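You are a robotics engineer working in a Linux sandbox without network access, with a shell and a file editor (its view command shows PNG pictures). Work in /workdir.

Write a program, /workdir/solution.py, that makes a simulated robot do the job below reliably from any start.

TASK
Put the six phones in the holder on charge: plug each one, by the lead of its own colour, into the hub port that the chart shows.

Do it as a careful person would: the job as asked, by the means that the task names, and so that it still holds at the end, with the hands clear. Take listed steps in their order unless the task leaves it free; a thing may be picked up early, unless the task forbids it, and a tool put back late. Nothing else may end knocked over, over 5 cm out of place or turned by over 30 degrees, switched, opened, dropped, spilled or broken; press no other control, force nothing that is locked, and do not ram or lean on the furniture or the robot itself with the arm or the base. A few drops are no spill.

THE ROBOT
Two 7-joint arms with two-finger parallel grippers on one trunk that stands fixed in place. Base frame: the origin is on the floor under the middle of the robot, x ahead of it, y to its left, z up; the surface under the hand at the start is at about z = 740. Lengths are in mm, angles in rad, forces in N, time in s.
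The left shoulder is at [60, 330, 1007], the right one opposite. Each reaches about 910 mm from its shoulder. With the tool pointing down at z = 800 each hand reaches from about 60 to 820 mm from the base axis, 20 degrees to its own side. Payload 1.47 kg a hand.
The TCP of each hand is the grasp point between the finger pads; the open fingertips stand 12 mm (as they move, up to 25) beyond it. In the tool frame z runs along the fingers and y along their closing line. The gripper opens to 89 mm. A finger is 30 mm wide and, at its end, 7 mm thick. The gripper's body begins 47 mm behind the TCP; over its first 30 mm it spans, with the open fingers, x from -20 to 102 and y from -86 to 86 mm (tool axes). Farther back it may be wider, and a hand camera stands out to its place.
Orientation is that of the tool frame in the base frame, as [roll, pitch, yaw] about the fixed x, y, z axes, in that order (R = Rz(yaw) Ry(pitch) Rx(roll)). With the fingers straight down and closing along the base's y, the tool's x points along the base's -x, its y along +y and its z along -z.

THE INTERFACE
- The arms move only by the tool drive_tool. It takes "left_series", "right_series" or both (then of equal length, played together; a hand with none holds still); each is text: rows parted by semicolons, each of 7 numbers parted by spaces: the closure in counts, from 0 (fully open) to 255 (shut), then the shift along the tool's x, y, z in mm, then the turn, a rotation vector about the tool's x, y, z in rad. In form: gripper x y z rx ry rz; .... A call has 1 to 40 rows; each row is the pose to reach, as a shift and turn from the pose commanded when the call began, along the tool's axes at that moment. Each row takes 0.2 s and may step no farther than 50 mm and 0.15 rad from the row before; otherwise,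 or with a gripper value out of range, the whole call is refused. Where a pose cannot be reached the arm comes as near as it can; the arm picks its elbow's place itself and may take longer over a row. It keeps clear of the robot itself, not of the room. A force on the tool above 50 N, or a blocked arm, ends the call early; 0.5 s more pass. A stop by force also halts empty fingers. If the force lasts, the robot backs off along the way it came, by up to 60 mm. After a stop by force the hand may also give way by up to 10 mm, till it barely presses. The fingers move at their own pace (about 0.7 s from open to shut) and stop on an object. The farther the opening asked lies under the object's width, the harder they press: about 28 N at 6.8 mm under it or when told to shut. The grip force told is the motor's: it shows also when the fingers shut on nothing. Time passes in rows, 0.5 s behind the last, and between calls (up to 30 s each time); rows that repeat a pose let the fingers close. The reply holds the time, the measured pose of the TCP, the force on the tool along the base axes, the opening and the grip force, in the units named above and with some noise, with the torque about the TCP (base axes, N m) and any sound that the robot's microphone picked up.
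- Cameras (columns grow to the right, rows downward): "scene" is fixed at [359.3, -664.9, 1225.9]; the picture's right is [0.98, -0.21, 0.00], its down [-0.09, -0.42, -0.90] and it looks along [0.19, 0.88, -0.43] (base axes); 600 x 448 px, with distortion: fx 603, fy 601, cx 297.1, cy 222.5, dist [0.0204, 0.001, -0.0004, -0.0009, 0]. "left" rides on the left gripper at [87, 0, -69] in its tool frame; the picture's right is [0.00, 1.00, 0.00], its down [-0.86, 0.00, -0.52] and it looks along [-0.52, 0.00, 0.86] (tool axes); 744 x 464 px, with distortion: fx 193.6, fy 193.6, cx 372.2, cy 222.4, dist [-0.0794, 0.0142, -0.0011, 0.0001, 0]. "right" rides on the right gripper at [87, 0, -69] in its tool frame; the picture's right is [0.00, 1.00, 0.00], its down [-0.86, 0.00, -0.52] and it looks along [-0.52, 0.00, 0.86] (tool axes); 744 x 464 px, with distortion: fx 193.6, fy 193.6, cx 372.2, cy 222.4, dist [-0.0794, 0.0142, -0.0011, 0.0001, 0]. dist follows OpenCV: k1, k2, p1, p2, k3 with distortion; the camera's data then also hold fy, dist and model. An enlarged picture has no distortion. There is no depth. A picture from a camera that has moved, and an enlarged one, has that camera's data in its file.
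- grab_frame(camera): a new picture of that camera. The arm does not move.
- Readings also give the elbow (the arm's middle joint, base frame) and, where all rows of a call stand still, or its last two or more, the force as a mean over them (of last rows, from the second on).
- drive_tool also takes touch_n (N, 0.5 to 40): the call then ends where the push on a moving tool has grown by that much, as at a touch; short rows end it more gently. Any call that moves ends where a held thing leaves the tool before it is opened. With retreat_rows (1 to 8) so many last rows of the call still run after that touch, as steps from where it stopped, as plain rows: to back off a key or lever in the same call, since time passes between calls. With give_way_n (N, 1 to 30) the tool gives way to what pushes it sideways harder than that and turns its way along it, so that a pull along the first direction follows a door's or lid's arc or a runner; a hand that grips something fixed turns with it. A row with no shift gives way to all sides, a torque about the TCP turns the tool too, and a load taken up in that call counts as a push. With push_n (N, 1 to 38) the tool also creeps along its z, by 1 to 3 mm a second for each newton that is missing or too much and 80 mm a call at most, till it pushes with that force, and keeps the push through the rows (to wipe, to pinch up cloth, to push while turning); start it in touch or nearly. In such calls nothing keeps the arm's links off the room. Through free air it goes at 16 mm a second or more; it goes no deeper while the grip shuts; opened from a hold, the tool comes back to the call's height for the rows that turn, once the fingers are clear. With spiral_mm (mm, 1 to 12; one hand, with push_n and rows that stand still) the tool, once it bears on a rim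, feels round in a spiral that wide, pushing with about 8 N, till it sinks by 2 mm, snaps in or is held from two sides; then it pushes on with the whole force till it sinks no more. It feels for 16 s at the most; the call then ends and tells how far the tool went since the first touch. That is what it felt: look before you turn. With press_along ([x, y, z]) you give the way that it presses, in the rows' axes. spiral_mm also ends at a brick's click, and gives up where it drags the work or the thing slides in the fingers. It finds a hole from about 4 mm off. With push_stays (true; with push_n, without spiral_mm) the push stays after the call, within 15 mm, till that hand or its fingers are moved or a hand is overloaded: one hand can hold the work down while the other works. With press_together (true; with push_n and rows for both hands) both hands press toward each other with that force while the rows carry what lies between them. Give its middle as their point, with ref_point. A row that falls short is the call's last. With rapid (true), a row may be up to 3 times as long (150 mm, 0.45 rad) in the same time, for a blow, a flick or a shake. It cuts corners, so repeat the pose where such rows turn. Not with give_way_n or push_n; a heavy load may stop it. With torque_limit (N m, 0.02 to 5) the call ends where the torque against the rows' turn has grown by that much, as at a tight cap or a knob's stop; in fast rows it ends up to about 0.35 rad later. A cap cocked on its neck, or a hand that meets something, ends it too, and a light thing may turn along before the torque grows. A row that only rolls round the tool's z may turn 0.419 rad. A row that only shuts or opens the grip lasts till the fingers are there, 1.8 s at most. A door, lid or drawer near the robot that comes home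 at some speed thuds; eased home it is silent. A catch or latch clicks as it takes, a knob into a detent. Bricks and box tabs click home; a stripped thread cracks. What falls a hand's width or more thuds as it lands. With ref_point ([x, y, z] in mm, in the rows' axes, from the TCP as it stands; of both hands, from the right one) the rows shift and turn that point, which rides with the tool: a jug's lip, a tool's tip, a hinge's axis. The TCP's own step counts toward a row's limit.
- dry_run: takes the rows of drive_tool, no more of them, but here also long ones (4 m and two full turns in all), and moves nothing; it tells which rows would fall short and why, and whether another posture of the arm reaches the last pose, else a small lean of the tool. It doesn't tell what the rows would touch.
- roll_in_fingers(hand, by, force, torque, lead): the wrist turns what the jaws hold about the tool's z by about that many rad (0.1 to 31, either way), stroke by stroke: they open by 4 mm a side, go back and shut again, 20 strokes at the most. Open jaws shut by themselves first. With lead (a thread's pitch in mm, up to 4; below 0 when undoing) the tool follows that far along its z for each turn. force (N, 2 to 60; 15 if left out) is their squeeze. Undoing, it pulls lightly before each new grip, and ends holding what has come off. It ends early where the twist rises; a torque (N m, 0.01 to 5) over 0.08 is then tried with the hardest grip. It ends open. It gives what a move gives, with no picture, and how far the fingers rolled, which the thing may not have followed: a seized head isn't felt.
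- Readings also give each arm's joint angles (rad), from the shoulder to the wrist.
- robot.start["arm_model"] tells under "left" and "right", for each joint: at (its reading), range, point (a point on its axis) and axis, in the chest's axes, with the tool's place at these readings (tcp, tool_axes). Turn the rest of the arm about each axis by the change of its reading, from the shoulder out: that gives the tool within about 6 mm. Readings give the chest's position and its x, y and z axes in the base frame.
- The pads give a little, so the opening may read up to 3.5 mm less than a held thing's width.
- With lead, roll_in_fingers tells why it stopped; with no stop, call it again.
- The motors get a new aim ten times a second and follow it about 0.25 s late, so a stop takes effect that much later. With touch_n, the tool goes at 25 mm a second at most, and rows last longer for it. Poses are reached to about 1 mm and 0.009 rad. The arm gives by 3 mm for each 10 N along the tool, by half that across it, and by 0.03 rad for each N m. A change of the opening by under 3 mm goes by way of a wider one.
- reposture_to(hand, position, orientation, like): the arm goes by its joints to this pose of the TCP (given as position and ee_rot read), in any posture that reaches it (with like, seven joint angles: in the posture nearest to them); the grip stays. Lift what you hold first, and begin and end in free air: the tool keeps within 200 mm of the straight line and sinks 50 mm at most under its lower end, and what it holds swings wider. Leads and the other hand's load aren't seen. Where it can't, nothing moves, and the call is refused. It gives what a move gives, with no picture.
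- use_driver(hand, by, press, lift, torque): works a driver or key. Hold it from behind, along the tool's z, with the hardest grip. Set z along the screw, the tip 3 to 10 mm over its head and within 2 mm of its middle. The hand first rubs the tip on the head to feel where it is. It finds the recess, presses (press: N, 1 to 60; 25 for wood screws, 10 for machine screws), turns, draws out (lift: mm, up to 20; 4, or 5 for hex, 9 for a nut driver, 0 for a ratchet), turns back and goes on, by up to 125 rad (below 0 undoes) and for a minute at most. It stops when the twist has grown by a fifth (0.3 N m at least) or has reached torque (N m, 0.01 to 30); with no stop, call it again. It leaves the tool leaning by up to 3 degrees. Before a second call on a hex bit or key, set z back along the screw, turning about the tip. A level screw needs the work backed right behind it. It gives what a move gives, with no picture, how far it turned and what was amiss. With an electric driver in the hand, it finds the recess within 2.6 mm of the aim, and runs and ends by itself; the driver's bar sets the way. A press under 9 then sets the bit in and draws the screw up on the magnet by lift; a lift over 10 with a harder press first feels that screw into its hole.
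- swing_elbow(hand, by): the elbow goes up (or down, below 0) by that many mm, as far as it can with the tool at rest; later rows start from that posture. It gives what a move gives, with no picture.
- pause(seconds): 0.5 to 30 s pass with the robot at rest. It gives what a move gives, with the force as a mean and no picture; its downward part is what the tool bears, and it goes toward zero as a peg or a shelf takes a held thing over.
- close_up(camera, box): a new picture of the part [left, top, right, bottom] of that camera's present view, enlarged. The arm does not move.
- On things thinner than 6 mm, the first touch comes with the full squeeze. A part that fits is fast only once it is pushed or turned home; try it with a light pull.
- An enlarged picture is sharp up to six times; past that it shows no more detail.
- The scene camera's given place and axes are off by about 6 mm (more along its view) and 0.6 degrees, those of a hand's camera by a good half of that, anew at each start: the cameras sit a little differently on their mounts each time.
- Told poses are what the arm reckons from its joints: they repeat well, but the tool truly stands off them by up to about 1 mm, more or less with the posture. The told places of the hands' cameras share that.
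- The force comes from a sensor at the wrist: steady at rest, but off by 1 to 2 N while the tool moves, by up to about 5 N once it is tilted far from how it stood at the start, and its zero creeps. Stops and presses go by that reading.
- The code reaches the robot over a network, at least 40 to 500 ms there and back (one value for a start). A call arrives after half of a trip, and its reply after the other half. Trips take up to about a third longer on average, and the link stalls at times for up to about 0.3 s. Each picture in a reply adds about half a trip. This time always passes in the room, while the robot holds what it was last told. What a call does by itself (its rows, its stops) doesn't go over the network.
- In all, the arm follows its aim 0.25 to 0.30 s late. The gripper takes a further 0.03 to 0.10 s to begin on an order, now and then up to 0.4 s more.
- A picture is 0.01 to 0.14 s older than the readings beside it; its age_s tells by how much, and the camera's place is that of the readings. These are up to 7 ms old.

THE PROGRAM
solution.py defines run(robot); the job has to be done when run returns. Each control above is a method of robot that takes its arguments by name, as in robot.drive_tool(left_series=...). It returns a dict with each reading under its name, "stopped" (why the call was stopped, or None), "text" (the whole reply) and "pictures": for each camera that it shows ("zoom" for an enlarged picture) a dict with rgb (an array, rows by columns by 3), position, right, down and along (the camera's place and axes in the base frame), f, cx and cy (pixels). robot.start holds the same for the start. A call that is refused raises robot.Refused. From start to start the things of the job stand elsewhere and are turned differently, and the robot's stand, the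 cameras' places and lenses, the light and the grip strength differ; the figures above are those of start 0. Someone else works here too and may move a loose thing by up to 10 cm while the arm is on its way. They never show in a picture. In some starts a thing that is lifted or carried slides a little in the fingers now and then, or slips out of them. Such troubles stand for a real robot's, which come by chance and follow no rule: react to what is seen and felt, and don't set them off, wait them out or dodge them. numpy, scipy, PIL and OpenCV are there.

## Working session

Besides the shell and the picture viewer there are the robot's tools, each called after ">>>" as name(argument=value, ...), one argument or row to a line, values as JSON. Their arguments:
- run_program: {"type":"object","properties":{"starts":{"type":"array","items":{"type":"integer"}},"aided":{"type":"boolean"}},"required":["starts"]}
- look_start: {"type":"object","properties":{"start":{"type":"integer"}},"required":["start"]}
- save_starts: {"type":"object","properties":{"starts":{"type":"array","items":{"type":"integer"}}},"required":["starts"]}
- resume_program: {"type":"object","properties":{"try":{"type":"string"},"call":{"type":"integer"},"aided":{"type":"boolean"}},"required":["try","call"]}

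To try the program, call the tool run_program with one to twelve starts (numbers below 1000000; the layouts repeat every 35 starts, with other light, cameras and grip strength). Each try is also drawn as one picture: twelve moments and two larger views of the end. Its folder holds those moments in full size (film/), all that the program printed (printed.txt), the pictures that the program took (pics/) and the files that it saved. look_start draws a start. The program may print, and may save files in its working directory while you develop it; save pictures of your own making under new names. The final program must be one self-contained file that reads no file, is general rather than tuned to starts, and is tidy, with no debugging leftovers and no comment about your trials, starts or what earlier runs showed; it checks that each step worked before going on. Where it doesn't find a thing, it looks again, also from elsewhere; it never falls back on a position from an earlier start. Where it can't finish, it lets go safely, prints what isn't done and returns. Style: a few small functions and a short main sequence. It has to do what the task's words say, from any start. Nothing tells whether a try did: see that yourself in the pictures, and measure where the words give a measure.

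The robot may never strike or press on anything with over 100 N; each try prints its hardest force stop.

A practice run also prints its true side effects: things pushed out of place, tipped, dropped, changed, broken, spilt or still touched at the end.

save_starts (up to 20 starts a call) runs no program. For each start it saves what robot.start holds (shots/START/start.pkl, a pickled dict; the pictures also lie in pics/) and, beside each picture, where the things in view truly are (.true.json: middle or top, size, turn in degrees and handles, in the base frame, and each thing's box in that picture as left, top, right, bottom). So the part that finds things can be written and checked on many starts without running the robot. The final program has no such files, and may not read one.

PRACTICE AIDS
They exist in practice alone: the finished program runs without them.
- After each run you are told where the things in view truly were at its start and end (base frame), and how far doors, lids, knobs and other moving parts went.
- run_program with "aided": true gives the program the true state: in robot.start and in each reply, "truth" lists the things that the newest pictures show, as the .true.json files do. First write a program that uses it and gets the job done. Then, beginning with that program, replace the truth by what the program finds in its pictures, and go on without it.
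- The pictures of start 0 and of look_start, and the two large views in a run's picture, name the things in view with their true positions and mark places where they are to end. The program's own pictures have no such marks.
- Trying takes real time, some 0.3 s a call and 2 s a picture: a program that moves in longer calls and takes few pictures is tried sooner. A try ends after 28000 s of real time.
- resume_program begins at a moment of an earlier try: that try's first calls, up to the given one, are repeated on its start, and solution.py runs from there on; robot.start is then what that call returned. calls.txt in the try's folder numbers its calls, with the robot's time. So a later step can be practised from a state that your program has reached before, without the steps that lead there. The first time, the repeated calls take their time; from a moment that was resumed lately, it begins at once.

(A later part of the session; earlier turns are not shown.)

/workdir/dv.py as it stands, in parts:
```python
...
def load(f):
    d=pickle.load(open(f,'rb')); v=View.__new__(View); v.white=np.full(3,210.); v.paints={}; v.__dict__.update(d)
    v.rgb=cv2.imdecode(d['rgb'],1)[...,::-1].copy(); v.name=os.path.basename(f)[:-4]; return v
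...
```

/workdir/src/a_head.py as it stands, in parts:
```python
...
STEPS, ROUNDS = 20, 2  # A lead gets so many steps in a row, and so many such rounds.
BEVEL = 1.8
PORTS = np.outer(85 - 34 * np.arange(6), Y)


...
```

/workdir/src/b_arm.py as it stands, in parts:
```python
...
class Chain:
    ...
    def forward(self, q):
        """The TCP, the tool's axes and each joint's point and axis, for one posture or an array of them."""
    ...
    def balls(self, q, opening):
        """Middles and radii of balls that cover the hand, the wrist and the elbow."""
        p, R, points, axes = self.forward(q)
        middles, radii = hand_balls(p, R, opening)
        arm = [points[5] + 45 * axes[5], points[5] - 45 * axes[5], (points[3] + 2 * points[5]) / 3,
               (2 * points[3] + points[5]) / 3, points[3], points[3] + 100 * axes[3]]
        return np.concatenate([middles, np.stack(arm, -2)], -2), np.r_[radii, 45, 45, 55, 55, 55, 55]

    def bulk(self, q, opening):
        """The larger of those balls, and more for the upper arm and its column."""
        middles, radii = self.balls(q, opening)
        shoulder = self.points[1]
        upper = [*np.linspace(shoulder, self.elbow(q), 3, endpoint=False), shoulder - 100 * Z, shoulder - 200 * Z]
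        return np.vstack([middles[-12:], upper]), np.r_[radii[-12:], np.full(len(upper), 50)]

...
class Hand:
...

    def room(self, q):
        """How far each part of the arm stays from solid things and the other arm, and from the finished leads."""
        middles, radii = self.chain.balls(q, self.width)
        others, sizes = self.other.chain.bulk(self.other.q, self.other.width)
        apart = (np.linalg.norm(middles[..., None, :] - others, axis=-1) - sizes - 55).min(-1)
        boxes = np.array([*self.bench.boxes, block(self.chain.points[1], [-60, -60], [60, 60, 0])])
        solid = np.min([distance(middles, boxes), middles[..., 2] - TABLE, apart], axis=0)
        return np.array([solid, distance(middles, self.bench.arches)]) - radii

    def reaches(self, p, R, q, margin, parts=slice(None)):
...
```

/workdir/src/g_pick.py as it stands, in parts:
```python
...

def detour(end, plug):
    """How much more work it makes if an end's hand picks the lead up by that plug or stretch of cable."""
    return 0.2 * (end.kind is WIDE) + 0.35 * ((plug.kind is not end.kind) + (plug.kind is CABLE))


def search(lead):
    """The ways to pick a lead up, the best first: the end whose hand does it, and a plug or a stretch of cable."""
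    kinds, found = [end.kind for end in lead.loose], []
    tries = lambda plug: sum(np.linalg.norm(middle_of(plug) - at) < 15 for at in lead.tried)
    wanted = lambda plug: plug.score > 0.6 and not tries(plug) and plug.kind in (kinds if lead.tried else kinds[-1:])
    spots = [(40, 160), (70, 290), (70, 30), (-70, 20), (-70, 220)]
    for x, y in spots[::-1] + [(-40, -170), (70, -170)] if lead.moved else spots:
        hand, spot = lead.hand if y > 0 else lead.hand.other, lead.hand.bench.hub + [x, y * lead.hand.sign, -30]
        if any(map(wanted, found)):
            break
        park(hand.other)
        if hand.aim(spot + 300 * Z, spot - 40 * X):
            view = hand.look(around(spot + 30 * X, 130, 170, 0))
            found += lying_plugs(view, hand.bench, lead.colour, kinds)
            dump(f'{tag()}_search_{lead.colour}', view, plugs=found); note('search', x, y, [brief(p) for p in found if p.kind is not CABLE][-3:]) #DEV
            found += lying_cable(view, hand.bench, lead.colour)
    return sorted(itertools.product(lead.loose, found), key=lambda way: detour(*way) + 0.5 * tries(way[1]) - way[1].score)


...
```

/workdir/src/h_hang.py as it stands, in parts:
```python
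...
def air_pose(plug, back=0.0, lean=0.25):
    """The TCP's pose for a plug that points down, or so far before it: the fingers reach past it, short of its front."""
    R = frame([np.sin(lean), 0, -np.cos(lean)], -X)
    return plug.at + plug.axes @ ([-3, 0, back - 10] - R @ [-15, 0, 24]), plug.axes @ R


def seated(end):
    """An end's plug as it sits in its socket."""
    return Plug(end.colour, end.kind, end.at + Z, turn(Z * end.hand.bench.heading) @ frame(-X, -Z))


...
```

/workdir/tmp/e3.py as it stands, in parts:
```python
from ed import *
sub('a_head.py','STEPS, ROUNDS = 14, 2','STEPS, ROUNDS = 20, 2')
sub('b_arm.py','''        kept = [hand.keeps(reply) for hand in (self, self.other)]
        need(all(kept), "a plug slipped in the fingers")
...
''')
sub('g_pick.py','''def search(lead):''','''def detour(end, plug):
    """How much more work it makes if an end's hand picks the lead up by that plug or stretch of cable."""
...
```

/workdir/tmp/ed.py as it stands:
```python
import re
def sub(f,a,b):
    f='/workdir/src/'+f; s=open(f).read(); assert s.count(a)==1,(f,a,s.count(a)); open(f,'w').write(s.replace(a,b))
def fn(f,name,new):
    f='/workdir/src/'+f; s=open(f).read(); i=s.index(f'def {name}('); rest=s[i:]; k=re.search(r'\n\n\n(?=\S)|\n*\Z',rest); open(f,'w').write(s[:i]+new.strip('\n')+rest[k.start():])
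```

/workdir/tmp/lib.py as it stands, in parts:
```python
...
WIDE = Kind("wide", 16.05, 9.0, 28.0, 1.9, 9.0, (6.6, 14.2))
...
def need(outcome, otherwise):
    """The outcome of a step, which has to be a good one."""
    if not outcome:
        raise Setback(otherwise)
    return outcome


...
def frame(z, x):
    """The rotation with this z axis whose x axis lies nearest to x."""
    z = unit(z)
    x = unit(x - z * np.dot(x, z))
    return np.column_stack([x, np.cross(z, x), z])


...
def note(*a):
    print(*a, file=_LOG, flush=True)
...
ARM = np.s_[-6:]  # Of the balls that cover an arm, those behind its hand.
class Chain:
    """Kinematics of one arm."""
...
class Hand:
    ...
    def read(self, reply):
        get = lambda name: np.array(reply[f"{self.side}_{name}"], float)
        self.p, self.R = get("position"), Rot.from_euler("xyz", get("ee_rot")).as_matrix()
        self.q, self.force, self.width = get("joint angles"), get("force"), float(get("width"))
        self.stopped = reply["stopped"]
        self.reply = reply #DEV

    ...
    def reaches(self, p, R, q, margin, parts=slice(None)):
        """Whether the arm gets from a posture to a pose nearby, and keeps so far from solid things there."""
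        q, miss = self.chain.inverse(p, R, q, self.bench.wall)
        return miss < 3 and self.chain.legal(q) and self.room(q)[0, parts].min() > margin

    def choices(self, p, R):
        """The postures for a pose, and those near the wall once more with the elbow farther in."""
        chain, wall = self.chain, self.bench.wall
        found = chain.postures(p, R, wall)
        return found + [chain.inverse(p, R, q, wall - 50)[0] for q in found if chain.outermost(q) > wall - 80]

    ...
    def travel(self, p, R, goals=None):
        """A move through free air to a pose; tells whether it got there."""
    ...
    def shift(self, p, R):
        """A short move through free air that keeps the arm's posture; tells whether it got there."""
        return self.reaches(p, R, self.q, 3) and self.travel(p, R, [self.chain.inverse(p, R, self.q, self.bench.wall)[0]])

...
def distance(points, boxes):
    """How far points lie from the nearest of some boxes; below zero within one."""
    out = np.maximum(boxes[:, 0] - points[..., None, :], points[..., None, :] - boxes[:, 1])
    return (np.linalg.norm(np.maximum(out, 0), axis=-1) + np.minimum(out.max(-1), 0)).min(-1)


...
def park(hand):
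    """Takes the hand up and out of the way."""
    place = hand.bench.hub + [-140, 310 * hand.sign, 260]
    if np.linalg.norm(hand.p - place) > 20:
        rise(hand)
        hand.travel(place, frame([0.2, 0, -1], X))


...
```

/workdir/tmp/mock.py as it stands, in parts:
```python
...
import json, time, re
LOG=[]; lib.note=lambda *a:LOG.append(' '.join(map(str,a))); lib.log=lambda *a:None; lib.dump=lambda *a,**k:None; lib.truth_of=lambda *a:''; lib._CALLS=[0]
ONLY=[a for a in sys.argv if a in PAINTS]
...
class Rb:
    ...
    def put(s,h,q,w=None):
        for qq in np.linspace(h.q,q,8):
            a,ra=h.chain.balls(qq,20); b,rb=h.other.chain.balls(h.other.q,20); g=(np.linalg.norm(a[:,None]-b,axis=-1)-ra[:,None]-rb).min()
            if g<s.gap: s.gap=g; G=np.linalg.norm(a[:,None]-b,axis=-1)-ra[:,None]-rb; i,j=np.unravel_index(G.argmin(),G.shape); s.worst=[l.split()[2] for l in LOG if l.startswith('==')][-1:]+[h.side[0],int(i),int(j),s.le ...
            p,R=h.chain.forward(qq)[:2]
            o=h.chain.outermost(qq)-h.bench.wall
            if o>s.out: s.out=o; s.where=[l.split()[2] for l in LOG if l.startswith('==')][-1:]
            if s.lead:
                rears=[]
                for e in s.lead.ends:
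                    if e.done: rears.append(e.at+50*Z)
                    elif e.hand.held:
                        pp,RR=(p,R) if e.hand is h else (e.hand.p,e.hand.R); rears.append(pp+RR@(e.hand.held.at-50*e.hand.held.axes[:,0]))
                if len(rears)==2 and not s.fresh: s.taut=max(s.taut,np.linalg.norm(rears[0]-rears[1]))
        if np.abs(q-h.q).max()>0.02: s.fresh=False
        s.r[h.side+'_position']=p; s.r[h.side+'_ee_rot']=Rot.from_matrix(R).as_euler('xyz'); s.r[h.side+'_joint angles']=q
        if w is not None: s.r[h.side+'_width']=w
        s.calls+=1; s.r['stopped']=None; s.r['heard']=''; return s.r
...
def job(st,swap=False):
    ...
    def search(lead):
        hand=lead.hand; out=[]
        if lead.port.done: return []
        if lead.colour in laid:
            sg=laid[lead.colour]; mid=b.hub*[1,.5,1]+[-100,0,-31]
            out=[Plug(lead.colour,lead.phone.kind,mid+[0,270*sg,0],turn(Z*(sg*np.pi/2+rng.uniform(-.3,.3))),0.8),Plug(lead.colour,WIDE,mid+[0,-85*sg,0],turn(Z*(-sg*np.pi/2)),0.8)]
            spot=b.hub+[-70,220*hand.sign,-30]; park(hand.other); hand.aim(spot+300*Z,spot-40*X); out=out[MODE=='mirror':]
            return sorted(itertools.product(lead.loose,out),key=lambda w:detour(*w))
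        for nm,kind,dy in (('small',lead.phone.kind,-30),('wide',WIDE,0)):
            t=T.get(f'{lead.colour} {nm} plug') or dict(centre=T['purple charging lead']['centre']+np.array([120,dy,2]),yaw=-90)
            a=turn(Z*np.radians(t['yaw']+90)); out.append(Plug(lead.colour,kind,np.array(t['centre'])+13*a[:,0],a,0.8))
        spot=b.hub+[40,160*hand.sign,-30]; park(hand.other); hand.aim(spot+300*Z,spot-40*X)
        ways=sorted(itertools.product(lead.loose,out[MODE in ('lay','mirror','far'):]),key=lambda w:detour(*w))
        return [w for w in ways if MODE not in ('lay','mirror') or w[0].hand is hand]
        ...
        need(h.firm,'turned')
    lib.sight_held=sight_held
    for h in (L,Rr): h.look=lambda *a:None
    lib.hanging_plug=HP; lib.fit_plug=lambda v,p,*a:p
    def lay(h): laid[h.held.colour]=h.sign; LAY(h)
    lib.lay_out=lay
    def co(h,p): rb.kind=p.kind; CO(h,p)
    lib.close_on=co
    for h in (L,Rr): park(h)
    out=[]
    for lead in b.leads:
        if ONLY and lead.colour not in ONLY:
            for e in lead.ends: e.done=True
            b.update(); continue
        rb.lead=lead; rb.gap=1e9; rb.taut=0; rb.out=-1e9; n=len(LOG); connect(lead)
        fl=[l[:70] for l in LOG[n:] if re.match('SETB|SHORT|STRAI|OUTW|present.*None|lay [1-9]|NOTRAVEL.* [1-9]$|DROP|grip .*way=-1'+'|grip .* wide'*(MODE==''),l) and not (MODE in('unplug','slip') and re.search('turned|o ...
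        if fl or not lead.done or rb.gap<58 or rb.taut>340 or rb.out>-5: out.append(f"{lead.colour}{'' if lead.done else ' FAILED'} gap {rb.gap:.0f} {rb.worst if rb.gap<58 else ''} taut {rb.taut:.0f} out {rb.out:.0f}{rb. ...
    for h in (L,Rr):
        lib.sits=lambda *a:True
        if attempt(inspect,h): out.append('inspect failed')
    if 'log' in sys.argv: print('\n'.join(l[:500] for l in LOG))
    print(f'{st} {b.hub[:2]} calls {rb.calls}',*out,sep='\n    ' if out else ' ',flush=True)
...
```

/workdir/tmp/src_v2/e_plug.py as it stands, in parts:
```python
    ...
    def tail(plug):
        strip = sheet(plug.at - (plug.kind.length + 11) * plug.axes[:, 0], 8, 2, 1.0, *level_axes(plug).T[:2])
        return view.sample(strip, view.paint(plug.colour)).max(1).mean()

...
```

```bash
cd /workdir; export PYTHONPATH=$PYTHONPATH:/workdir:/workdir/tmp; timeout 200 python3 tmp/mock.py 10 yellow green log | grep -A3 OUTW | cut -c1-400; python3 -c "
from dv import *
st=pickle.load(open('/workdir/shots/0/start.pkl','rb')); print(Chain(st,'left').range.T)"; grep -h -A2 '^===== \(yellow\|green\) plug_in' runs/021_start45/log.txt | grep repo | cut -c1-170;  grep -h -B3 '^held' runs/021_start45/log.txt | head -20 | cut -c1-170
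```

```text
OUTWARD the yellow lead's plug for the phone [ 0.4  -0.1  -0.02  1.98  0.43  0.72  2.42] [ 0.63  0.39  0.02  1.96 -2.16  0.8   2.49] [ 0.84  0.74 -0.03  1.8   1.03 -0.97 -0.51] [ 1.69  1.37 -1.35  1.66  2.62 -0.08 -1.22] [ 0.29  0.9   0.71  1.72  0.82 -1.29 -0.85] [-0.13  0.56  0.9   2.   -2.31  1.07  2.27] [ 1.7   1.23 -1.3   2.09  0.32 -0.35  0.98] [ 1.6   1.08 -1.07  1.99  0.89 -0.43  0.3 ] [ 1
NOTRAVEL right [654.7   -7.   963.17] [ 0.21  0.    0.98  0.   -1.    0.    0.98  0.   -0.21] 0
socket [0. 0. 0.] 1 
rim 2.0 
--
OUTWARD the green lead's plug for the phone [-0.84 -0.14  0.95  1.9   0.75  1.05  1.88] [ 0.49  0.3   0.06  2.08 -2.31  0.77  2.58] [ 0.75  0.64 -0.05  2.02  0.86 -0.99 -0.35] [ 1.75  1.46 -1.44  1.88  2.63  0.13 -1.15] [ 0.11  0.82  0.76  1.94  0.73 -1.29 -0.76] [-0.09  0.37  0.69  2.11 -2.35  0.9   2.44] [ 1.62  1.1  -1.23  2.21  0.34 -0.53  0.84] [ 1.48  0.9  -0.97  2.15  0.68 -0.63  0.34] [ 1.
NOTRAVEL left [654.7   67.   963.17] [ 0.21  0.    0.98  0.   -1.    0.    0.98  0.   -0.21] 0
socket [0. 0. 0.] 1 
rim 2.0 
--
    yellow gap 129  taut 291 out -24 ["OUTWARD the yellow lead's plug for the phone [ 0.4  -0.1  -0.02  1.98 "]
    green gap 137  taut 293 out -10 ["OUTWARD the green lead's plug for the phone [-0.84 -0.14  0.95  1.9   "]
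[[-3.05 -2.02 -3.05  0.75 -3.05 -1.66 -3.05]
 [ 3.05  2.06  3.05  3.08  3.05  3.11  3.05]]
  repo r t=108.8 rt=188 p=[ 574.2  -79.5 1110.4] err=[-0.3 -0.1  0.4] [ 0.  0. -0.] F=[ 0.  -0.2 -0.2] w=12.9 q=[ 0.49 -0.02  0.11  1.85 -0.59  0.93 -2.03] [ 0.03  0.   -
  repo l t=111.0 rt=194 p=[505.6  45.4 892.8] err=[-0.5 -0.2  0.5] [ 0. -0. -0.] F=[-0.7 -0.1 -0.2] w=16.0 q=[ 0.01  0.28  0.85  2.48 -2.18  1.18  2.61] [-0.02  0.    0.0
  repo l t=130.8 rt=245 p=[455.2 147.  954.6] err=[ 0.1  0.4 -0.2] [-0. -0.  0.] F=[-0.2  0.1  0. ] w=21.4 q=[ 0.14 -0.16  0.72  2.51 -1.28  1.06  1.71] [-0.01 -0.    0. 
  repo l t=206.9 rt=408 p=[ 574.3  137.1 1110.2] err=[-0.2  0.5  0.2] [ 0.  0. -0.] F=[-0.6  0.1  0. ] w=12.9 q=[-0.06 -0.13  0.53  1.96 -0.51  0.87 -2.09] [-0.07 -0.    
  repo r t=208.7 rt=412 p=[483.1 113.  889.7] err=[ 0.2 -1.   1. ] [-0.  0. -0.] F=[ 0.4 -0.7  0.5] w=16.0 q=[ 1.06  0.45  0.    2.18 -2.19  1.13  2.65] [ 0.01  0.01 -0.0
  repo r t=231.7 rt=463 p=[ 440.8 -136.5  975. ] err=[-0.1  0.2  0.6] [-0.  0.  0.] F=[0.3 0.3 0.5] w=21.4 q=[ 0.75 -0.21  0.08  2.41 -0.95  1.07  1.39] [-0.05 -0.    0.0
  repo r t=108.8 rt=188 p=[ 574.2  -79.5 1110.4] err=[-0.3 -0.1  0.4] [ 0.  0. -0.] F=[ 0.  -0.2 -0.2] w=12.9 q=[ 0.49 -0.02  0.11  1.85 -0.59  0.93 -2.03] [ 0.03  0.   -
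  repo l t=111.0 rt=194 p=[505.6  45.4 892.8] err=[-0.5 -0.2  0.5] [ 0. -0. -0.] F=[-0.7 -0.1 -0.2] w=16.0 q=[ 0.01  0.28  0.85  2.48 -2.18  1.18  2.61] [-0.02  0.    0.0
  move l t=112.4 rt=198 p=[537.1  46.6 891.7] err=[ 1.   1.  -0.6] [0. 0. 0.] F=[-0.5  0.1 -0.3] w=16.0 q=[-0.    0.34  0.8   2.41 -2.25  1.15  2.59] {} 
held 0.83 moved [ 0.4 -0.8  0.2] TRUE [546.0, 46.0, 882.0] yaw 90.0 tilt 1 z [859.0, 905.0] err [-0.5  0.6  0.3]
--
  repo r t=138.3 rt=263 p=[ 646.4  -21.7 1008.3] err=[ 0.7 -0.2 -0.5] [0. 0. 0.] F=[ 0.1  0.2 -0.2] w=13.3 q=[ 0.67  0.28 -0.08  2.11  0.55 -0.29 -1.02] [-0.01 -0.    0.0
  repo r t=139.9 rt=268 p=[651.8  -8.3 962.8] err=[-0.2  0.2 -0.4] [ 0. -0. -0.] F=[ 0.2 -0.1  0. ] w=12.9 q=[ 0.85  0.73 -0.04  1.81  1.05 -0.96 -0.51] [ 0. -0. -0.  0. 
  move r t=141.1 rt=271 p=[682.4  -8.6 963.7] err=[ 0.4 -0.1  0.5] [ 0. -0. -0.] F=[ 0.2  0.2 -0.2] w=12.9 q=[ 0.82  0.78 -0.06  1.7   1.05 -0.9  -0.55] {} 
held 0.82 moved [ 0.8 -2.2  0.5] TRUE [707.0, -9.0, 954.0] yaw 90.0 tilt 1 z [933.0, 975.0] err [-1.3  0.3  0.5]
--
  repo r t=208.7 rt=412 p=[483.1 113.  889.7] err=[ 0.2 -1.   1. ] [-0.  0. -0.] F=[ 0.4 -0.7  0.5] w=16.0 q=[ 1.06  0.45  0.    2.18 -2.19  1.13  2.65] [ 0.01  0.01 -0.0
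  repo r t=210.6 rt=416 p=[503.8  13.  891.9] err=[-0.2  1.4  0.2] [-0. -0. -0.] F=[0.2 0.  0. ] w=16.0 q=[ 0.96  0.3  -0.01  2.31 -2.    1.04  2.65] [ 0.03  0.   -0.03  
  move r t=212.8 rt=421 p=[533.7  10.4 892.4] err=[-0.3 -1.2  0.7] [0.   0.   0.01] F=[ 0.   0.1 -0.2] w=16.0 q=[ 0.92  0.34 -0.04  2.24 -2.05  1.    2.63] {} 
held 0.85 moved [ 0.5 -1.8  0.3] TRUE [546.0, 10.0, 881.0] yaw 89.0 tilt 3 z [858.0, 904.0] err [-1.9  0.4  2.6]
--
  repo l t=236.7 rt=472 p=[ 628.9   83.  1030.9] err=[ 1.1  2.3 -0.4] [0. 0. 0.] F=[-0.5  1.5  0.3] w=13.3 q=[ 0.17  0.07  0.27  2.21  0.23 -0.02 -1.22] [ 0.02  0.   -0.0
  repo l t=239.4 rt=478 p=[651.5  66.7 965. ] err=[ 0.2 -0.3  0.1] [-0.  0.  0.] F=[-0.8 -0.1 -0.1] w=13.3 q=[ 0.76  0.62 -0.06  2.03  0.88 -0.97 -0.36] [-0.  0.  0.  0. 
  move l t=240.4 rt=481 p=[681.3  67.6 964.8] err=[ 0.   0.6 -0.1] [-0.  0.  0.] F=[-1.1  0.2 -0.2] w=13.3 q=[ 0.74  0.67 -0.08  1.93  0.86 -0.91 -0.38] {} 
held 0.81 moved [ 0.  -0.8  0. ] TRUE [706.0, 67.0, 954.0] yaw 90.0 tilt 4 z [933.0, 975.0] err [-1.   0.6  0. ]
--
```

```bash
cd /workdir; export PYTHONPATH=$PYTHONPATH:/workdir:/workdir/tmp; sed -i "s/|OUTW|/|/" tmp/mock.py; sed -i "s/lib.log=lambda \*a:None;/lib.log=lambda k,h,*a:LOG.append(f'   {k} {h.side[0]} {h.p.round()} {h.q.round(2)}') if 'moves' in sys.argv else None; lib.STEPS=9;/" tmp/mock.py;  (timeout 300 python3 tmp/mock.py 0 purple mirror log moves > tmp/m1.txt &); timeout 300 python3 tmp/mock.py 0 green mirror log moves > tmp/m2.txt; sleep 3; for f in tmp/m1.txt tmp/m2.txt; do grep -m1 -A16 MIRROR $f | cut -c1-200; done
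```

```text
===== purple MIRROR 0 0.0 call 0
   move r [ 403. -180. 1035.] [ 0.46 -0.5  -0.    2.37 -0.1   1.1   0.5 ]
   repo l [ 443.  127. 1080.] [ 1.02 -0.37 -0.21  2.22 -0.75  1.2  -1.59]
   move l [ 443.  127. 1260.] [ 1.04 -0.27 -0.17  1.65 -0.67  1.59 -1.86]
   move l [ 533.  316. 1260.] [ 0.93 -0.4  -0.51  1.74 -0.7   1.34 -2.23]
   repo r [428.  10. 961.] [ 0.85 -0.18 -0.06  2.56  0.43  0.11  0.13]
   repo r [433. 124. 920.] [ 1.18  0.37 -0.04  2.34  0.76 -0.69 -0.12]
   repo r [423. 169. 903.] [ 1.31  0.72 -0.05  2.09  0.89 -1.08 -0.24]
   move r [387. 240. 903.] [ 1.42  0.85 -0.03  1.78  1.11 -1.03 -0.46]
pair (array([ 14.6, -28.6, -19.4]), array([-0.98,  0.33, -0.02]), 0.8, '')
present -0.0 -0.55 0.4
   repo l [ 529.  316. 1277.] [-0.53 -0.41  0.39  1.76  0.28  1.17  1.94]
   repo l [ 533.  316. 1279.] [-0.83 -0.49  0.56  1.77  0.48  1.18  2.78]
   move l [ 533.  316. 1279.] [-0.83 -0.49  0.56  1.77  0.48  1.18  2.78]
   move l [ 540.  324. 1279.] [-0.84 -0.46  0.57  1.75  0.47  1.17  2.77]
   repo r [423. 169. 903.] [ 1.31  0.72 -0.05  2.09  0.89 -1.08 -0.24]
   move r [387. 240. 903.] [ 1.42  0.85 -0.03  1.78  1.11 -1.03 -0.46]
===== green MIRROR 0 0.0 call 0
   move l [ 403.  440. 1035.] [-1.13 -0.7   0.6   2.38  0.52  1.24 -0.76]
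   repo r [ 443.    3. 1080.] [ 0.72 -0.12  0.21  2.   -0.65  1.08 -1.69]
   move r [ 443.    3. 1260.] [ 0.74 -0.03  0.25  1.41 -0.6   1.52 -1.95]
   move r [ 537. -131. 1260.] [ 0.58 -0.14  0.01  1.58 -0.48  1.28 -2.26]
   repo l [440. 202. 951.] [ 0.17 -0.54  0.32  2.89  0.81  0.08 -0.4 ]
   repo l [418.  53. 916.] [ 0.96  0.12  0.15  2.75  0.99 -0.86 -0.17]
   repo l [397. -13. 903.] [ 1.28  0.55 -0.01  2.53  1.04 -1.29 -0.05]
   move l [377. -90. 903.] [ 1.37  0.66  0.04  2.23  1.21 -1.25 -0.25]
pair (array([ -8.1, -31.1, -19.4]), array([-0.98,  0.33, -0.02]), 0.8, '')
present 0.0 2.14 0.25
NOTRAVEL right [ 536.6  -131.13 1279.41] [ 0.25 -0.95 -0.19 -0.76 -0.31  0.57 -0.6   0.   -0.8 ] 0
   repo r [ 509. -113. 1273.] [-0.34  0.22  0.77  1.01  0.21  1.8   1.12]
   repo r [ 501. -114. 1279.] [-0.48  0.37  0.95  0.95  0.36  1.88  1.8 ]
share 0.4
   move r [ 501. -114. 1279.] [-0.48  0.37  0.95  0.95  0.36  1.88  1.8 ]
   move r [ 448.  -87. 1279.] [-0.68  0.08  0.96  1.22  0.6   1.84  1.71]
```

```bash
cd /workdir; export PYTHONPATH=$PYTHONPATH:/workdir:/workdir/tmp; cat > tmp/e5.py <<'EOF'
from ed import *
fn('h_hang.py','bring','''
def bring(end, p, R):
    """Travels to a pose, best with the wrist bent up and in a posture that gets to an end's port as well."""
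    hand, goals = end.hand, end.hand.choices(p, R)
    best = [q for q in goals if q[5] > 0.6 and (end.kind is not WIDE or hand.reaches(*air_pose(seated(end)), q, 10, ARM))]
    if not best: note('STRAIGHT', end, hand.q, *goals) #DEV
    return hand.travel(p, R, best) or hand.travel(p, R, goals)
''')
fn('h_hang.py','make_way','''
def make_way(lead):
    """With a plug in each hand: lowers the hand from which the lead hangs, and clears the way to the port."""
    near, port = lead.phone.hand, lead.port.at
    for hand, aside in ((near, 125), (near.other, 80)):
        if hand.held and (hand.R @ hand.held.axes[:, 0])[2] > 0:
            there = lambda p: np.linalg.norm(hand.p - p) < 20 or hand.shift(p, hand.R) or hand.travel(p, hand.R)
            need(any(there(port + [30, aside * hand.sign, z]) for z in (335, 365, 395, 425)), "it cannot be slackened")
            beside = hand.p + [-90, 270 * near.sign, -185], frame([1, -0.4 * near.sign, -0.25], Z)
            need(hand is near or near.travel(*beside), "the hands have no room")
''')
EOF
python3 tmp/e5.py; sed -i 's/lib.STEPS=9/lib.STEPS=11/' tmp/mock.py; (timeout 550 python3 tmp/mock.py 10 14 mirror > tmp/m1.txt 2>&1 &) ; timeout 550 python3 tmp/mock.py 0 26 mirror > tmp/m2.txt 2>&1; sleep 15; cat tmp/m1.txt tmp/m2.txt | cut -c1-400
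```

```text
10 [543.  30.] calls 529
    blue gap 69  taut 288 out -15 ['NOTRAVEL left [ 602.01  287.06 1080.  ] [-0.76 -0.31  0.57 -0.25  0.95', 'NOTRAVEL left [483. 305. 925.] [ 0.21 -0.37  0.9  -0.08 -0.93 -0.36  0', 'SETBACK the hands have no room']
    red gap 69  taut 363 out -14 []
0 [543. 130.] calls 491
    blue gap 70  taut 444 out -29 []
    red gap 34 ['hand_over', 'l', 17, 5, False, [433.0, -108.0, 1000.0], [412.0, -163.0, 1029.0]] taut 290 out -30 ['NOTRAVEL left [483. 371. 925.] [ 0.21 -0.37  0.9  -0.08 -0.93 -0.36  0', 'SETBACK the hands have no room']
26 [493. 130.] calls 533
    green gap 29 ['hand_over', 'l', 17, 1, False, [375.0, -142.0, 967.0], [368.0, -166.0, 1018.0]] taut 288 out -30 ['SETBACK the hands have no room']
    white gap 113  taut 297 out -29 ['SETBACK the hands have no room']
    blue gap 43 ['hand_over', 'l', 17, 1, False, [389.0, -114.0, 974.0], [368.0, -166.0, 1018.0]] taut 305 out -30 ['SETBACK it cannot be slackened']
    red gap 60  taut 351 out -16 []
```

```bash
cd /workdir; export PYTHONPATH=$PYTHONPATH:/workdir:/workdir/tmp; cat > tmp/e6.py <<'EOF'
from ed import *
sub('h_hang.py','''            beside = hand.p + [-90, 270 * near.sign, -185], frame([1, -0.4 * near.sign, -0.25], Z)
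            need(hand is near or near.travel(*beside), "the hands have no room")
''','''            beside = lambda dip: near.travel(hand.p + [-70, 275 * near.sign, -165], frame(X - dip * Z, Z))
            need(hand is near or any(map(beside, (0.8, 1.6, 0.3))), "the hands have no room")
''')
EOF
python3 tmp/e6.py; python3 - <<'EOF'
s=open('/workdir/tmp/mock.py').read()
s=s.replace("if len(rears)==2 and not s.fresh: s.taut=max(s.taut,np.linalg.norm(rears[0]-rears[1]))","""if len(rears)==2 and not s.fresh:
                    s.taut=max(s.taut,np.linalg.norm(rears[0]-rears[1]))
                    if np.linalg.norm(rears[0]-rears[1])>340: LOG.append(f'TAUT {h.side} {[e.done for e in s.lead.ends]}')""")
s=s.replace("'SETB|SHORT|","'SETB|TAUT|SHORT|")
s=s.replace("""    for h in (L,Rr): park(h)
""","""    for h in (L,Rr): park(h)
    if 'quick' in sys.argv:
        for l in b.leads: laid[l.colour]=l.hand.sign
""")
open('/workdir/tmp/mock.py','w').write(s)
EOF
(timeout 550 python3 tmp/mock.py 10 14 2 mirror quick > tmp/m1.txt 2>&1 &) ; timeout 550 python3 tmp/mock.py 0 26 27 mirror quick > tmp/m2.txt 2>&1; sleep 15; cat tmp/m1.txt tmp/m2.txt | cut -c1-400
```

```text
10 [543.  30.] calls 374
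    green gap 52 ['plug_in', 'r', 17, 10, False, [489.0, 72.0, 981.0], [470.0, 157.0, 971.0]] taut 304 out -26 []
    white gap 70  taut 373 out -24 ['TAUT left [False, False]']
0 [543. 130.] calls 346
    green gap 54 ['plug_in', 'l', 17, 0, False, [540.0, 80.0, 1020.0], [560.0, 39.0, 1087.0]] taut 358 out -28 ['TAUT right [False, False]']
    purple gap 55 ['plug_in', 'r', 17, 1, False, [493.0, 129.0, 1046.0], [560.0, 155.0, 1087.0]] taut 318 out -24 []
26 [493. 130.] calls 376
    green gap 40 ['plug_in', 'r', 21, 24, True, [185.0, 45.0, 1021.0], [111.0, 68.0, 1138.0]] taut 325 out -28 []
    blue gap 43 ['hand_over', 'l', 17, 1, False, [389.0, -114.0, 974.0], [368.0, -166.0, 1018.0]] taut 305 out -30 ['SETBACK it cannot be slackened']
    red gap 46 ['plug_in', 'r', 21, 23, True, [191.0, 164.0, 1051.0], [176.0, 243.0, 1173.0]] taut 347 out -32 ['TAUT left [False, False]']
27 [543.  80.] calls 358
    purple gap 30 ['plug_in', 'r', 17, 1, False, [528.0, 88.0, 1044.0], [566.0, 97.0, 1087.0]] taut 338 out -28 []
```

```bash
cd /workdir; export PYTHONPATH=$PYTHONPATH:/workdir:/workdir/tmp; (timeout 300 python3 tmp/mock.py 10 yellow green white mirror quick log moves > tmp/m1.txt &); timeout 300 python3 tmp/mock.py 26 yellow green white blue mirror quick log moves > tmp/m2.txt; sleep 3; grep -m1 -B12 -A6 ^TAUT tmp/m1.txt | cut -c1-200; echo; grep -m1 -B14 -A12 '^SETBACK it cannot be sl' tmp/m2.txt | cut -c1-200
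```

```text
   move r [510. 177. 854.] [ 1.05  0.82  0.04  1.92 -2.42  1.45  2.72]
   move r [510. 177. 854.] [ 1.05  0.82  0.04  1.92 -2.42  1.45  2.72]
width 10.15
===== white plug_in 0 0.0 call 0
   repo l [ 573.   25. 1110.] [ 0.22  0.15  0.55  1.65 -0.71  1.12 -1.84]
   repo r [459. 107. 846.] [ 1.24  0.56 -0.09  2.09 -1.85  1.16  2.25]
   repo r [421. -46. 815.] [ 1.25  0.14 -0.57  2.49 -0.87  0.29  1.09]
   repo r [493. -80. 902.] [ 1.17 -0.05 -0.69  2.6  -0.23 -0.06  0.48]
   repo r [ 518. -167.  925.] [ 1.19 -0.13 -0.73  2.73  0.45 -0.33 -0.14]
   repo r [ 503. -250.  945.] [ 1.28 -0.22 -0.72  2.74  1.11 -0.61 -0.76]
   repo l [ 522.  -54. 1001.] [ 0.64  0.15  0.14  1.91 -0.51  0.72 -1.62]
   repo l [461. -22. 819.] [ 1.2   0.34 -0.44  2.19 -0.16  0.43 -1.33]
TAUT left [False, False]
TAUT left [False, False]
TAUT left [False, False]
TAUT left [False, False]
   repo l [462.  79. 804.] [ 1.72  0.53 -0.92  2.28 -0.69  0.62 -0.67]
TAUT left [False, False]
TAUT left [False, False]

   repo l [357.  60. 924.] [ 1.2  -0.19  0.04  2.74 -1.59  1.13  2.21]
   repo l [347. -13. 903.] [ 1.3  -0.03 -0.03  2.7  -1.96  1.1   2.7 ]
   move l [327. -90. 903.] [ 1.36  0.16  0.03  2.47 -1.83  1.15  2.63]
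pair (array([26.9, 24.3, 14.2]), array([ 0.  ,  0.34, -0.03]), 0.8, '')
   repo l [417. -82. 850.] [ 0.7   0.68  0.52  2.37 -2.36  1.78  2.77]
near 0.25 [ 0.    0.34 -0.03] 0.8 
   move l [453. -92. 863.] [ 0.66  0.65  0.49  2.3  -2.42  1.69  2.74]
   move l [453. -92. 863.] [ 0.66  0.65  0.49  2.3  -2.42  1.69  2.74]
width 10.15
===== blue plug_in 0 0.0 call 0
NOTRAVEL right [ 523.  135. 1110.] [-0.78  0.25  0.58  0.2   0.97 -0.15 -0.6   0.   -0.8 ] 0
NOTRAVEL right [ 523.  135. 1140.] [-0.78  0.25  0.58  0.2   0.97 -0.15 -0.6   0.   -0.8 ] 0
NOTRAVEL right [ 523.  135. 1170.] [-0.78  0.25  0.58  0.2   0.97 -0.15 -0.6   0.   -0.8 ] 0
NOTRAVEL right [ 523.  135. 1200.] [-0.78  0.25  0.58  0.2   0.97 -0.15 -0.6   0.   -0.8 ] 0
SETBACK it cannot be slackened
===== blue plug_in 1 0.0 call 0
NOTRAVEL right [ 523.  135. 1110.] [-0.78  0.25  0.58  0.2   0.97 -0.15 -0.6   0.   -0.8 ] 0
NOTRAVEL right [ 523.  135. 1140.] [-0.78  0.25  0.58  0.2   0.97 -0.15 -0.6   0.   -0.8 ] 0
NOTRAVEL right [ 523.  135. 1170.] [-0.78  0.25  0.58  0.2   0.97 -0.15 -0.6   0.   -0.8 ] 0
NOTRAVEL right [ 523.  135. 1200.] [-0.78  0.25  0.58  0.2   0.97 -0.15 -0.6   0.   -0.8 ] 0
SETBACK it cannot be slackened
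===== blue let_go 2 0.0 call 0
   move r [ 487. -131. 1260.] [ 0.63 -0.28  0.03  1.7  -0.5   1.32 -2.2 ]
   move r [ 452. -122. 1308.] [ 0.65 -0.27  0.09  1.54 -0.5   1.49 -2.21]
===== blue hand_over 0 0.0 call 0
   move r [ 452. -122. 1308.] [ 0.65 -0.27  0.09  1.54 -0.5   1.49 -2.21]
   repo r [ 353. -180. 1035.] [ 0.54 -0.66 -0.    2.47 -0.11  1.16  0.57]
```

```bash
cd /workdir; export PYTHONPATH=$PYTHONPATH:/workdir:/workdir/tmp; cat > tmp/e7.py <<'EOF'
from ed import *
fn('h_hang.py','make_way','''
def make_way(lead):
    """With a plug in each hand: lowers the hand from which the lead hangs, and clears the way to the port."""
    near, far, port = lead.phone.hand, lead.port.hand, lead.port.at
    goes = lambda hand, p, R: np.linalg.norm(hand.p - p) < 20 or hand.shift(p, R) or hand.travel(p, R)
    for hand, aside in ((near, 125), (far, 80), (far, 80)):
        if hand.held and (hand.R @ hand.held.axes[:, 0])[2] > 0:
            places = [port + [30, (aside + y) * hand.sign, 335 + z] for y, z in ((0, 0), (0, 30), (0, 60), (90, 0), (170, 0), (0, 90))]
            need(any(goes(hand, p, hand.R) for p in places), "it cannot be slackened")
            beside = (goes(near, far.p + [-70, 275 * near.sign, -165], frame(X - dip * Z, Z)) for dip in (0.8, 1.6, 0.3))
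            need(hand is near or any(beside), "the hands have no room")
''')
sub('b_arm.py','''        return np.array([solid, distance(middles, self.bench.arches)]) - radii
''','''        leads = distance(middles, self.bench.arches)
        if self.held and self.other.held:
            leads[..., 0] = np.minimum(leads[..., 0], LEASH - np.linalg.norm(middles[..., 0, :] - self.other.p, axis=-1))
        return np.array([solid, leads]) - radii
''')
sub('b_arm.py','''from solid things and the other arm, and from the finished leads."""''','''from solid things and the other arm, and from disturbing a lead."""''')
sub('a_head.py','BEVEL = 1.8\n','BEVEL = 1.8\nLEASH = 380.0  # How far apart the hands get at the most while both hold a lead.\n')
sub('g_pick.py','''def detour(end, plug):''','''def detour(lead, end, plug):''')
sub('g_pick.py','''    return 0.2 * (end.kind is WIDE) + 0.35 *''','''    return (0.2 if lead.moved else 0.6) * (end is lead.port) + 0.35 *''')
sub('g_pick.py','detour(*way)','detour(lead, *way)')
EOF
python3 tmp/e7.py; sed -i 's/detour(\*w)/detour(lead,*w)/g' tmp/mock.py
(timeout 550 python3 tmp/mock.py 10 14 2 mirror quick > tmp/m1.txt 2>&1 &) ; timeout 550 python3 tmp/mock.py 0 26 27 mirror quick > tmp/m2.txt 2>&1; sleep 15; cat tmp/m1.txt tmp/m2.txt | cut -c1-400
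```

```text
10 [543.  30.] calls 478
    green gap 43 ['let_go', 'l', 17, 11, False, [403.0, -151.0, 1082.0], [395.0, -229.0, 1076.0]] taut 318 out -18 []
    blue gap 43 ['let_go', 'l', 17, 11, False, [403.0, -151.0, 1082.0], [395.0, -229.0, 1076.0]] taut 298 out -18 []
    red gap 43 ['let_go', 'l', 17, 11, False, [403.0, -151.0, 1082.0], [395.0, -229.0, 1076.0]] taut 297 out -18 []
14 [393.  80.] calls 548
    yellow gap 48 ['plug_in', 'l', 17, 11, False, [297.0, 31.0, 951.0], [320.0, -47.0, 971.0]] taut 325 out -25 []
    green gap 60  taut 323 out -19 ['SHORT withdraw']
    blue gap 64  taut 297 out -25 ['SHORT withdraw']
    purple gap 51 ['plug_in', 'r', 17, 1, False, [386.0, 104.0, 1011.0], [409.0, 108.0, 1087.0]] taut 318 out -21 []
    red gap 45 ['plug_in', 'l', 17, 10, False, [339.0, 137.0, 1094.0], [379.0, 87.0, 1144.0]] taut 320 out -25 ['SHORT withdraw']
2 [493.  80.] calls 490
    yellow gap 73  taut 369 out -26 ['TAUT left [False, False]']
    green gap 68  taut 291 out -28 ['NOTRAVEL left [453. 258. 945.] [ 0.62  0.    0.78  0.   -1.    0.    0']
    blue gap 58  taut 369 out -28 ['TAUT right [False, False]']
    purple gap 64  taut 295 out -26 ['NOTRAVEL right [ 453. -166.  945.] [ 0.62  0.    0.78  0.   -1.    0. ']
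    red gap 33 ['plug_in', 'l', 17, 10, False, [483.0, 136.0, 1090.0], [486.0, 94.0, 1144.0]] taut 304 out -22 []
0 [543. 130.] calls 470
    blue gap 62  taut 314 out -30 ['NOTRAVEL left [502.87 409.81 944.89] [ 0.62  0.    0.78  0.   -1.    0', 'NOTRAVEL left [502.87 409.81 944.89] [ 0.85  0.    0.53  0.   -1.    0']
26 [493. 130.] calls 510
    blue gap 69  taut 297 out -24 ['NOTRAVEL left [453. 320. 945.] [ 0.62  0.    0.78  0.   -1.    0.    0']
    purple gap 65  taut 369 out -29 ['TAUT left [False, False]']
    red gap 64  taut 369 out -18 ['TAUT right [False, False]']
27 [543.  80.] calls 459
    green gap 73  taut 365 out -32 ['TAUT right [False, False]']
    red gap 13 ['plug_in', 'l', 17, 0, False, [528.0, 52.0, 1061.0], [559.0, 50.0, 1087.0]] taut 318 out -20 []
```

```bash
cd /workdir; export PYTHONPATH=$PYTHONPATH:/workdir:/workdir/tmp; cat > tmp/e8.py <<'EOF'
from ed import *
sub('b_arm.py','''            leads[..., 0] = np.minimum(leads[..., 0], LEASH - np.linalg.norm(middles[..., 0, :] - self.other.p, axis=-1))
''','''            span = np.linalg.norm(self.tail(q) - self.other.tail(self.other.q), axis=-1)
            leads[..., 0] = np.minimum(leads[..., 0], LEASH - span)
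''')
sub('b_arm.py','''    def room(self, q):''','''    def tail(self, q):
        """Where the cable leaves the held plug."""
        p, R, _, _ = self.chain.forward(q)
        return p + R @ (self.held.at - 50 * self.held.axes[:, 0])

    def room(self, q):''')
sub('b_arm.py','np.vstack([middles[-12:], upper]), np.r_[radii[-12:],','np.vstack([middles[-18:], upper]), np.r_[radii[-18:],')
sub('a_head.py','LEASH = 380.0  # How far apart the hands get at the most while both hold a lead.','LEASH = 350.0  # The length of the cable between the plugs of a lead.')
EOF
python3 tmp/e8.py; python3 -c "
from dv import *
st=pickle.load(open('/workdir/shots/0/start.pkl','rb')); C=Chain(st,'left'); print(C.balls(C.zero,20)[1])"
sed -i 's/for l in b.leads: laid\[l.colour\]=l.hand.sign/for l in b.leads: laid[l.colour]=l.hand.sign; l.moved=True/' tmp/mock.py
(timeout 570 python3 tmp/mock.py 10 14 2 mirror quick > tmp/m1.txt 2>&1 &) ; timeout 570 python3 tmp/mock.py 0 26 27 mirror quick > tmp/m2.txt 2>&1; sleep 8; cat tmp/m1.txt tmp/m2.txt | cut -c1-300
```

```text
[ 4.   4.   4.   4.   7.5  7.5  7.5  7.5 14.  14.  12.  12.  27.  27.  34.  34.  24.  24.  45.  45.  45.  45.  55.  55.  55.  55. ]
10 [543.  30.] calls 348
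0 [543. 130.] calls 340
    purple gap 55 ['plug_in', 'r', 17, 1, False, [496.0, 126.0, 1042.0], [560.0, 155.0, 1087.0]] taut 318 out -24 []
26 [493. 130.] calls 355
    blue gap 59  taut 297 out -32 ['NOTRAVEL left [453. 320. 945.] [ 0.62  0.    0.78  0.   -1.    0.    0']
    red gap 60  taut 347 out -32 ['TAUT left [False, False]']
27 [543.  80.] calls 347
```

```bash
cd /workdir; export PYTHONPATH=$PYTHONPATH:/workdir:/workdir/tmp; sleep 45; cat tmp/m1.txt | cut -c1-300; (timeout 520 python3 tmp/mock.py 10 26 unplug > tmp/m3.txt 2>&1 &) ; timeout 520 python3 tmp/mock.py 14 0 slip > tmp/m2.txt 2>&1; sleep 5; cat tmp/m3.txt tmp/m2.txt | cut -c1-300
```

```text
10 [543.  30.] calls 348
14 [393.  80.] calls 382
    green gap 82  taut 315 out -26 ['SHORT withdraw']
    blue FAILED gap 57 ['hand_over', 'r', 17, 25, False, [268.0, 125.0, 1225.0], [195.0, 229.0, 1272.0]] taut 0 out -26 ['NOTRAVEL left [ 353.  360. 1005.] [ 0.62  0.    0.78  0.   -1.    0.  ', 'NOTRAVEL left [ 353.  360. 1005.] [ 0.85  0.    0.53  0.   -1.    0.  ', 'SETBACK it cannot be lifted', 
    purple gap 57 ['fetch', 'r', 17, 25, False, [268.0, 125.0, 1225.0], [195.0, 229.0, 1272.0]] taut 315 out -21 []
    red gap 63  taut 289 out -15 ['SHORT withdraw']
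2 [493.  80.] calls 355
    white gap 70  taut 295 out -26 ['NOTRAVEL right [ 453. -200.  945.] [ 0.62  0.    0.78  0.   -1.    0. ']
    red gap 74  taut 297 out -29 ['NOTRAVEL right [444.2  131.   892.17] [ 0.21  0.    0.98  0.   -1.    ', 'SETBACK its socket is out of reach']
10 [543.  30.] calls 650
14 [393.  80.] calls 504
    red gap 134  taut 287 out -29 ['SHORT withdraw']
0 [543. 130.] calls 484
```

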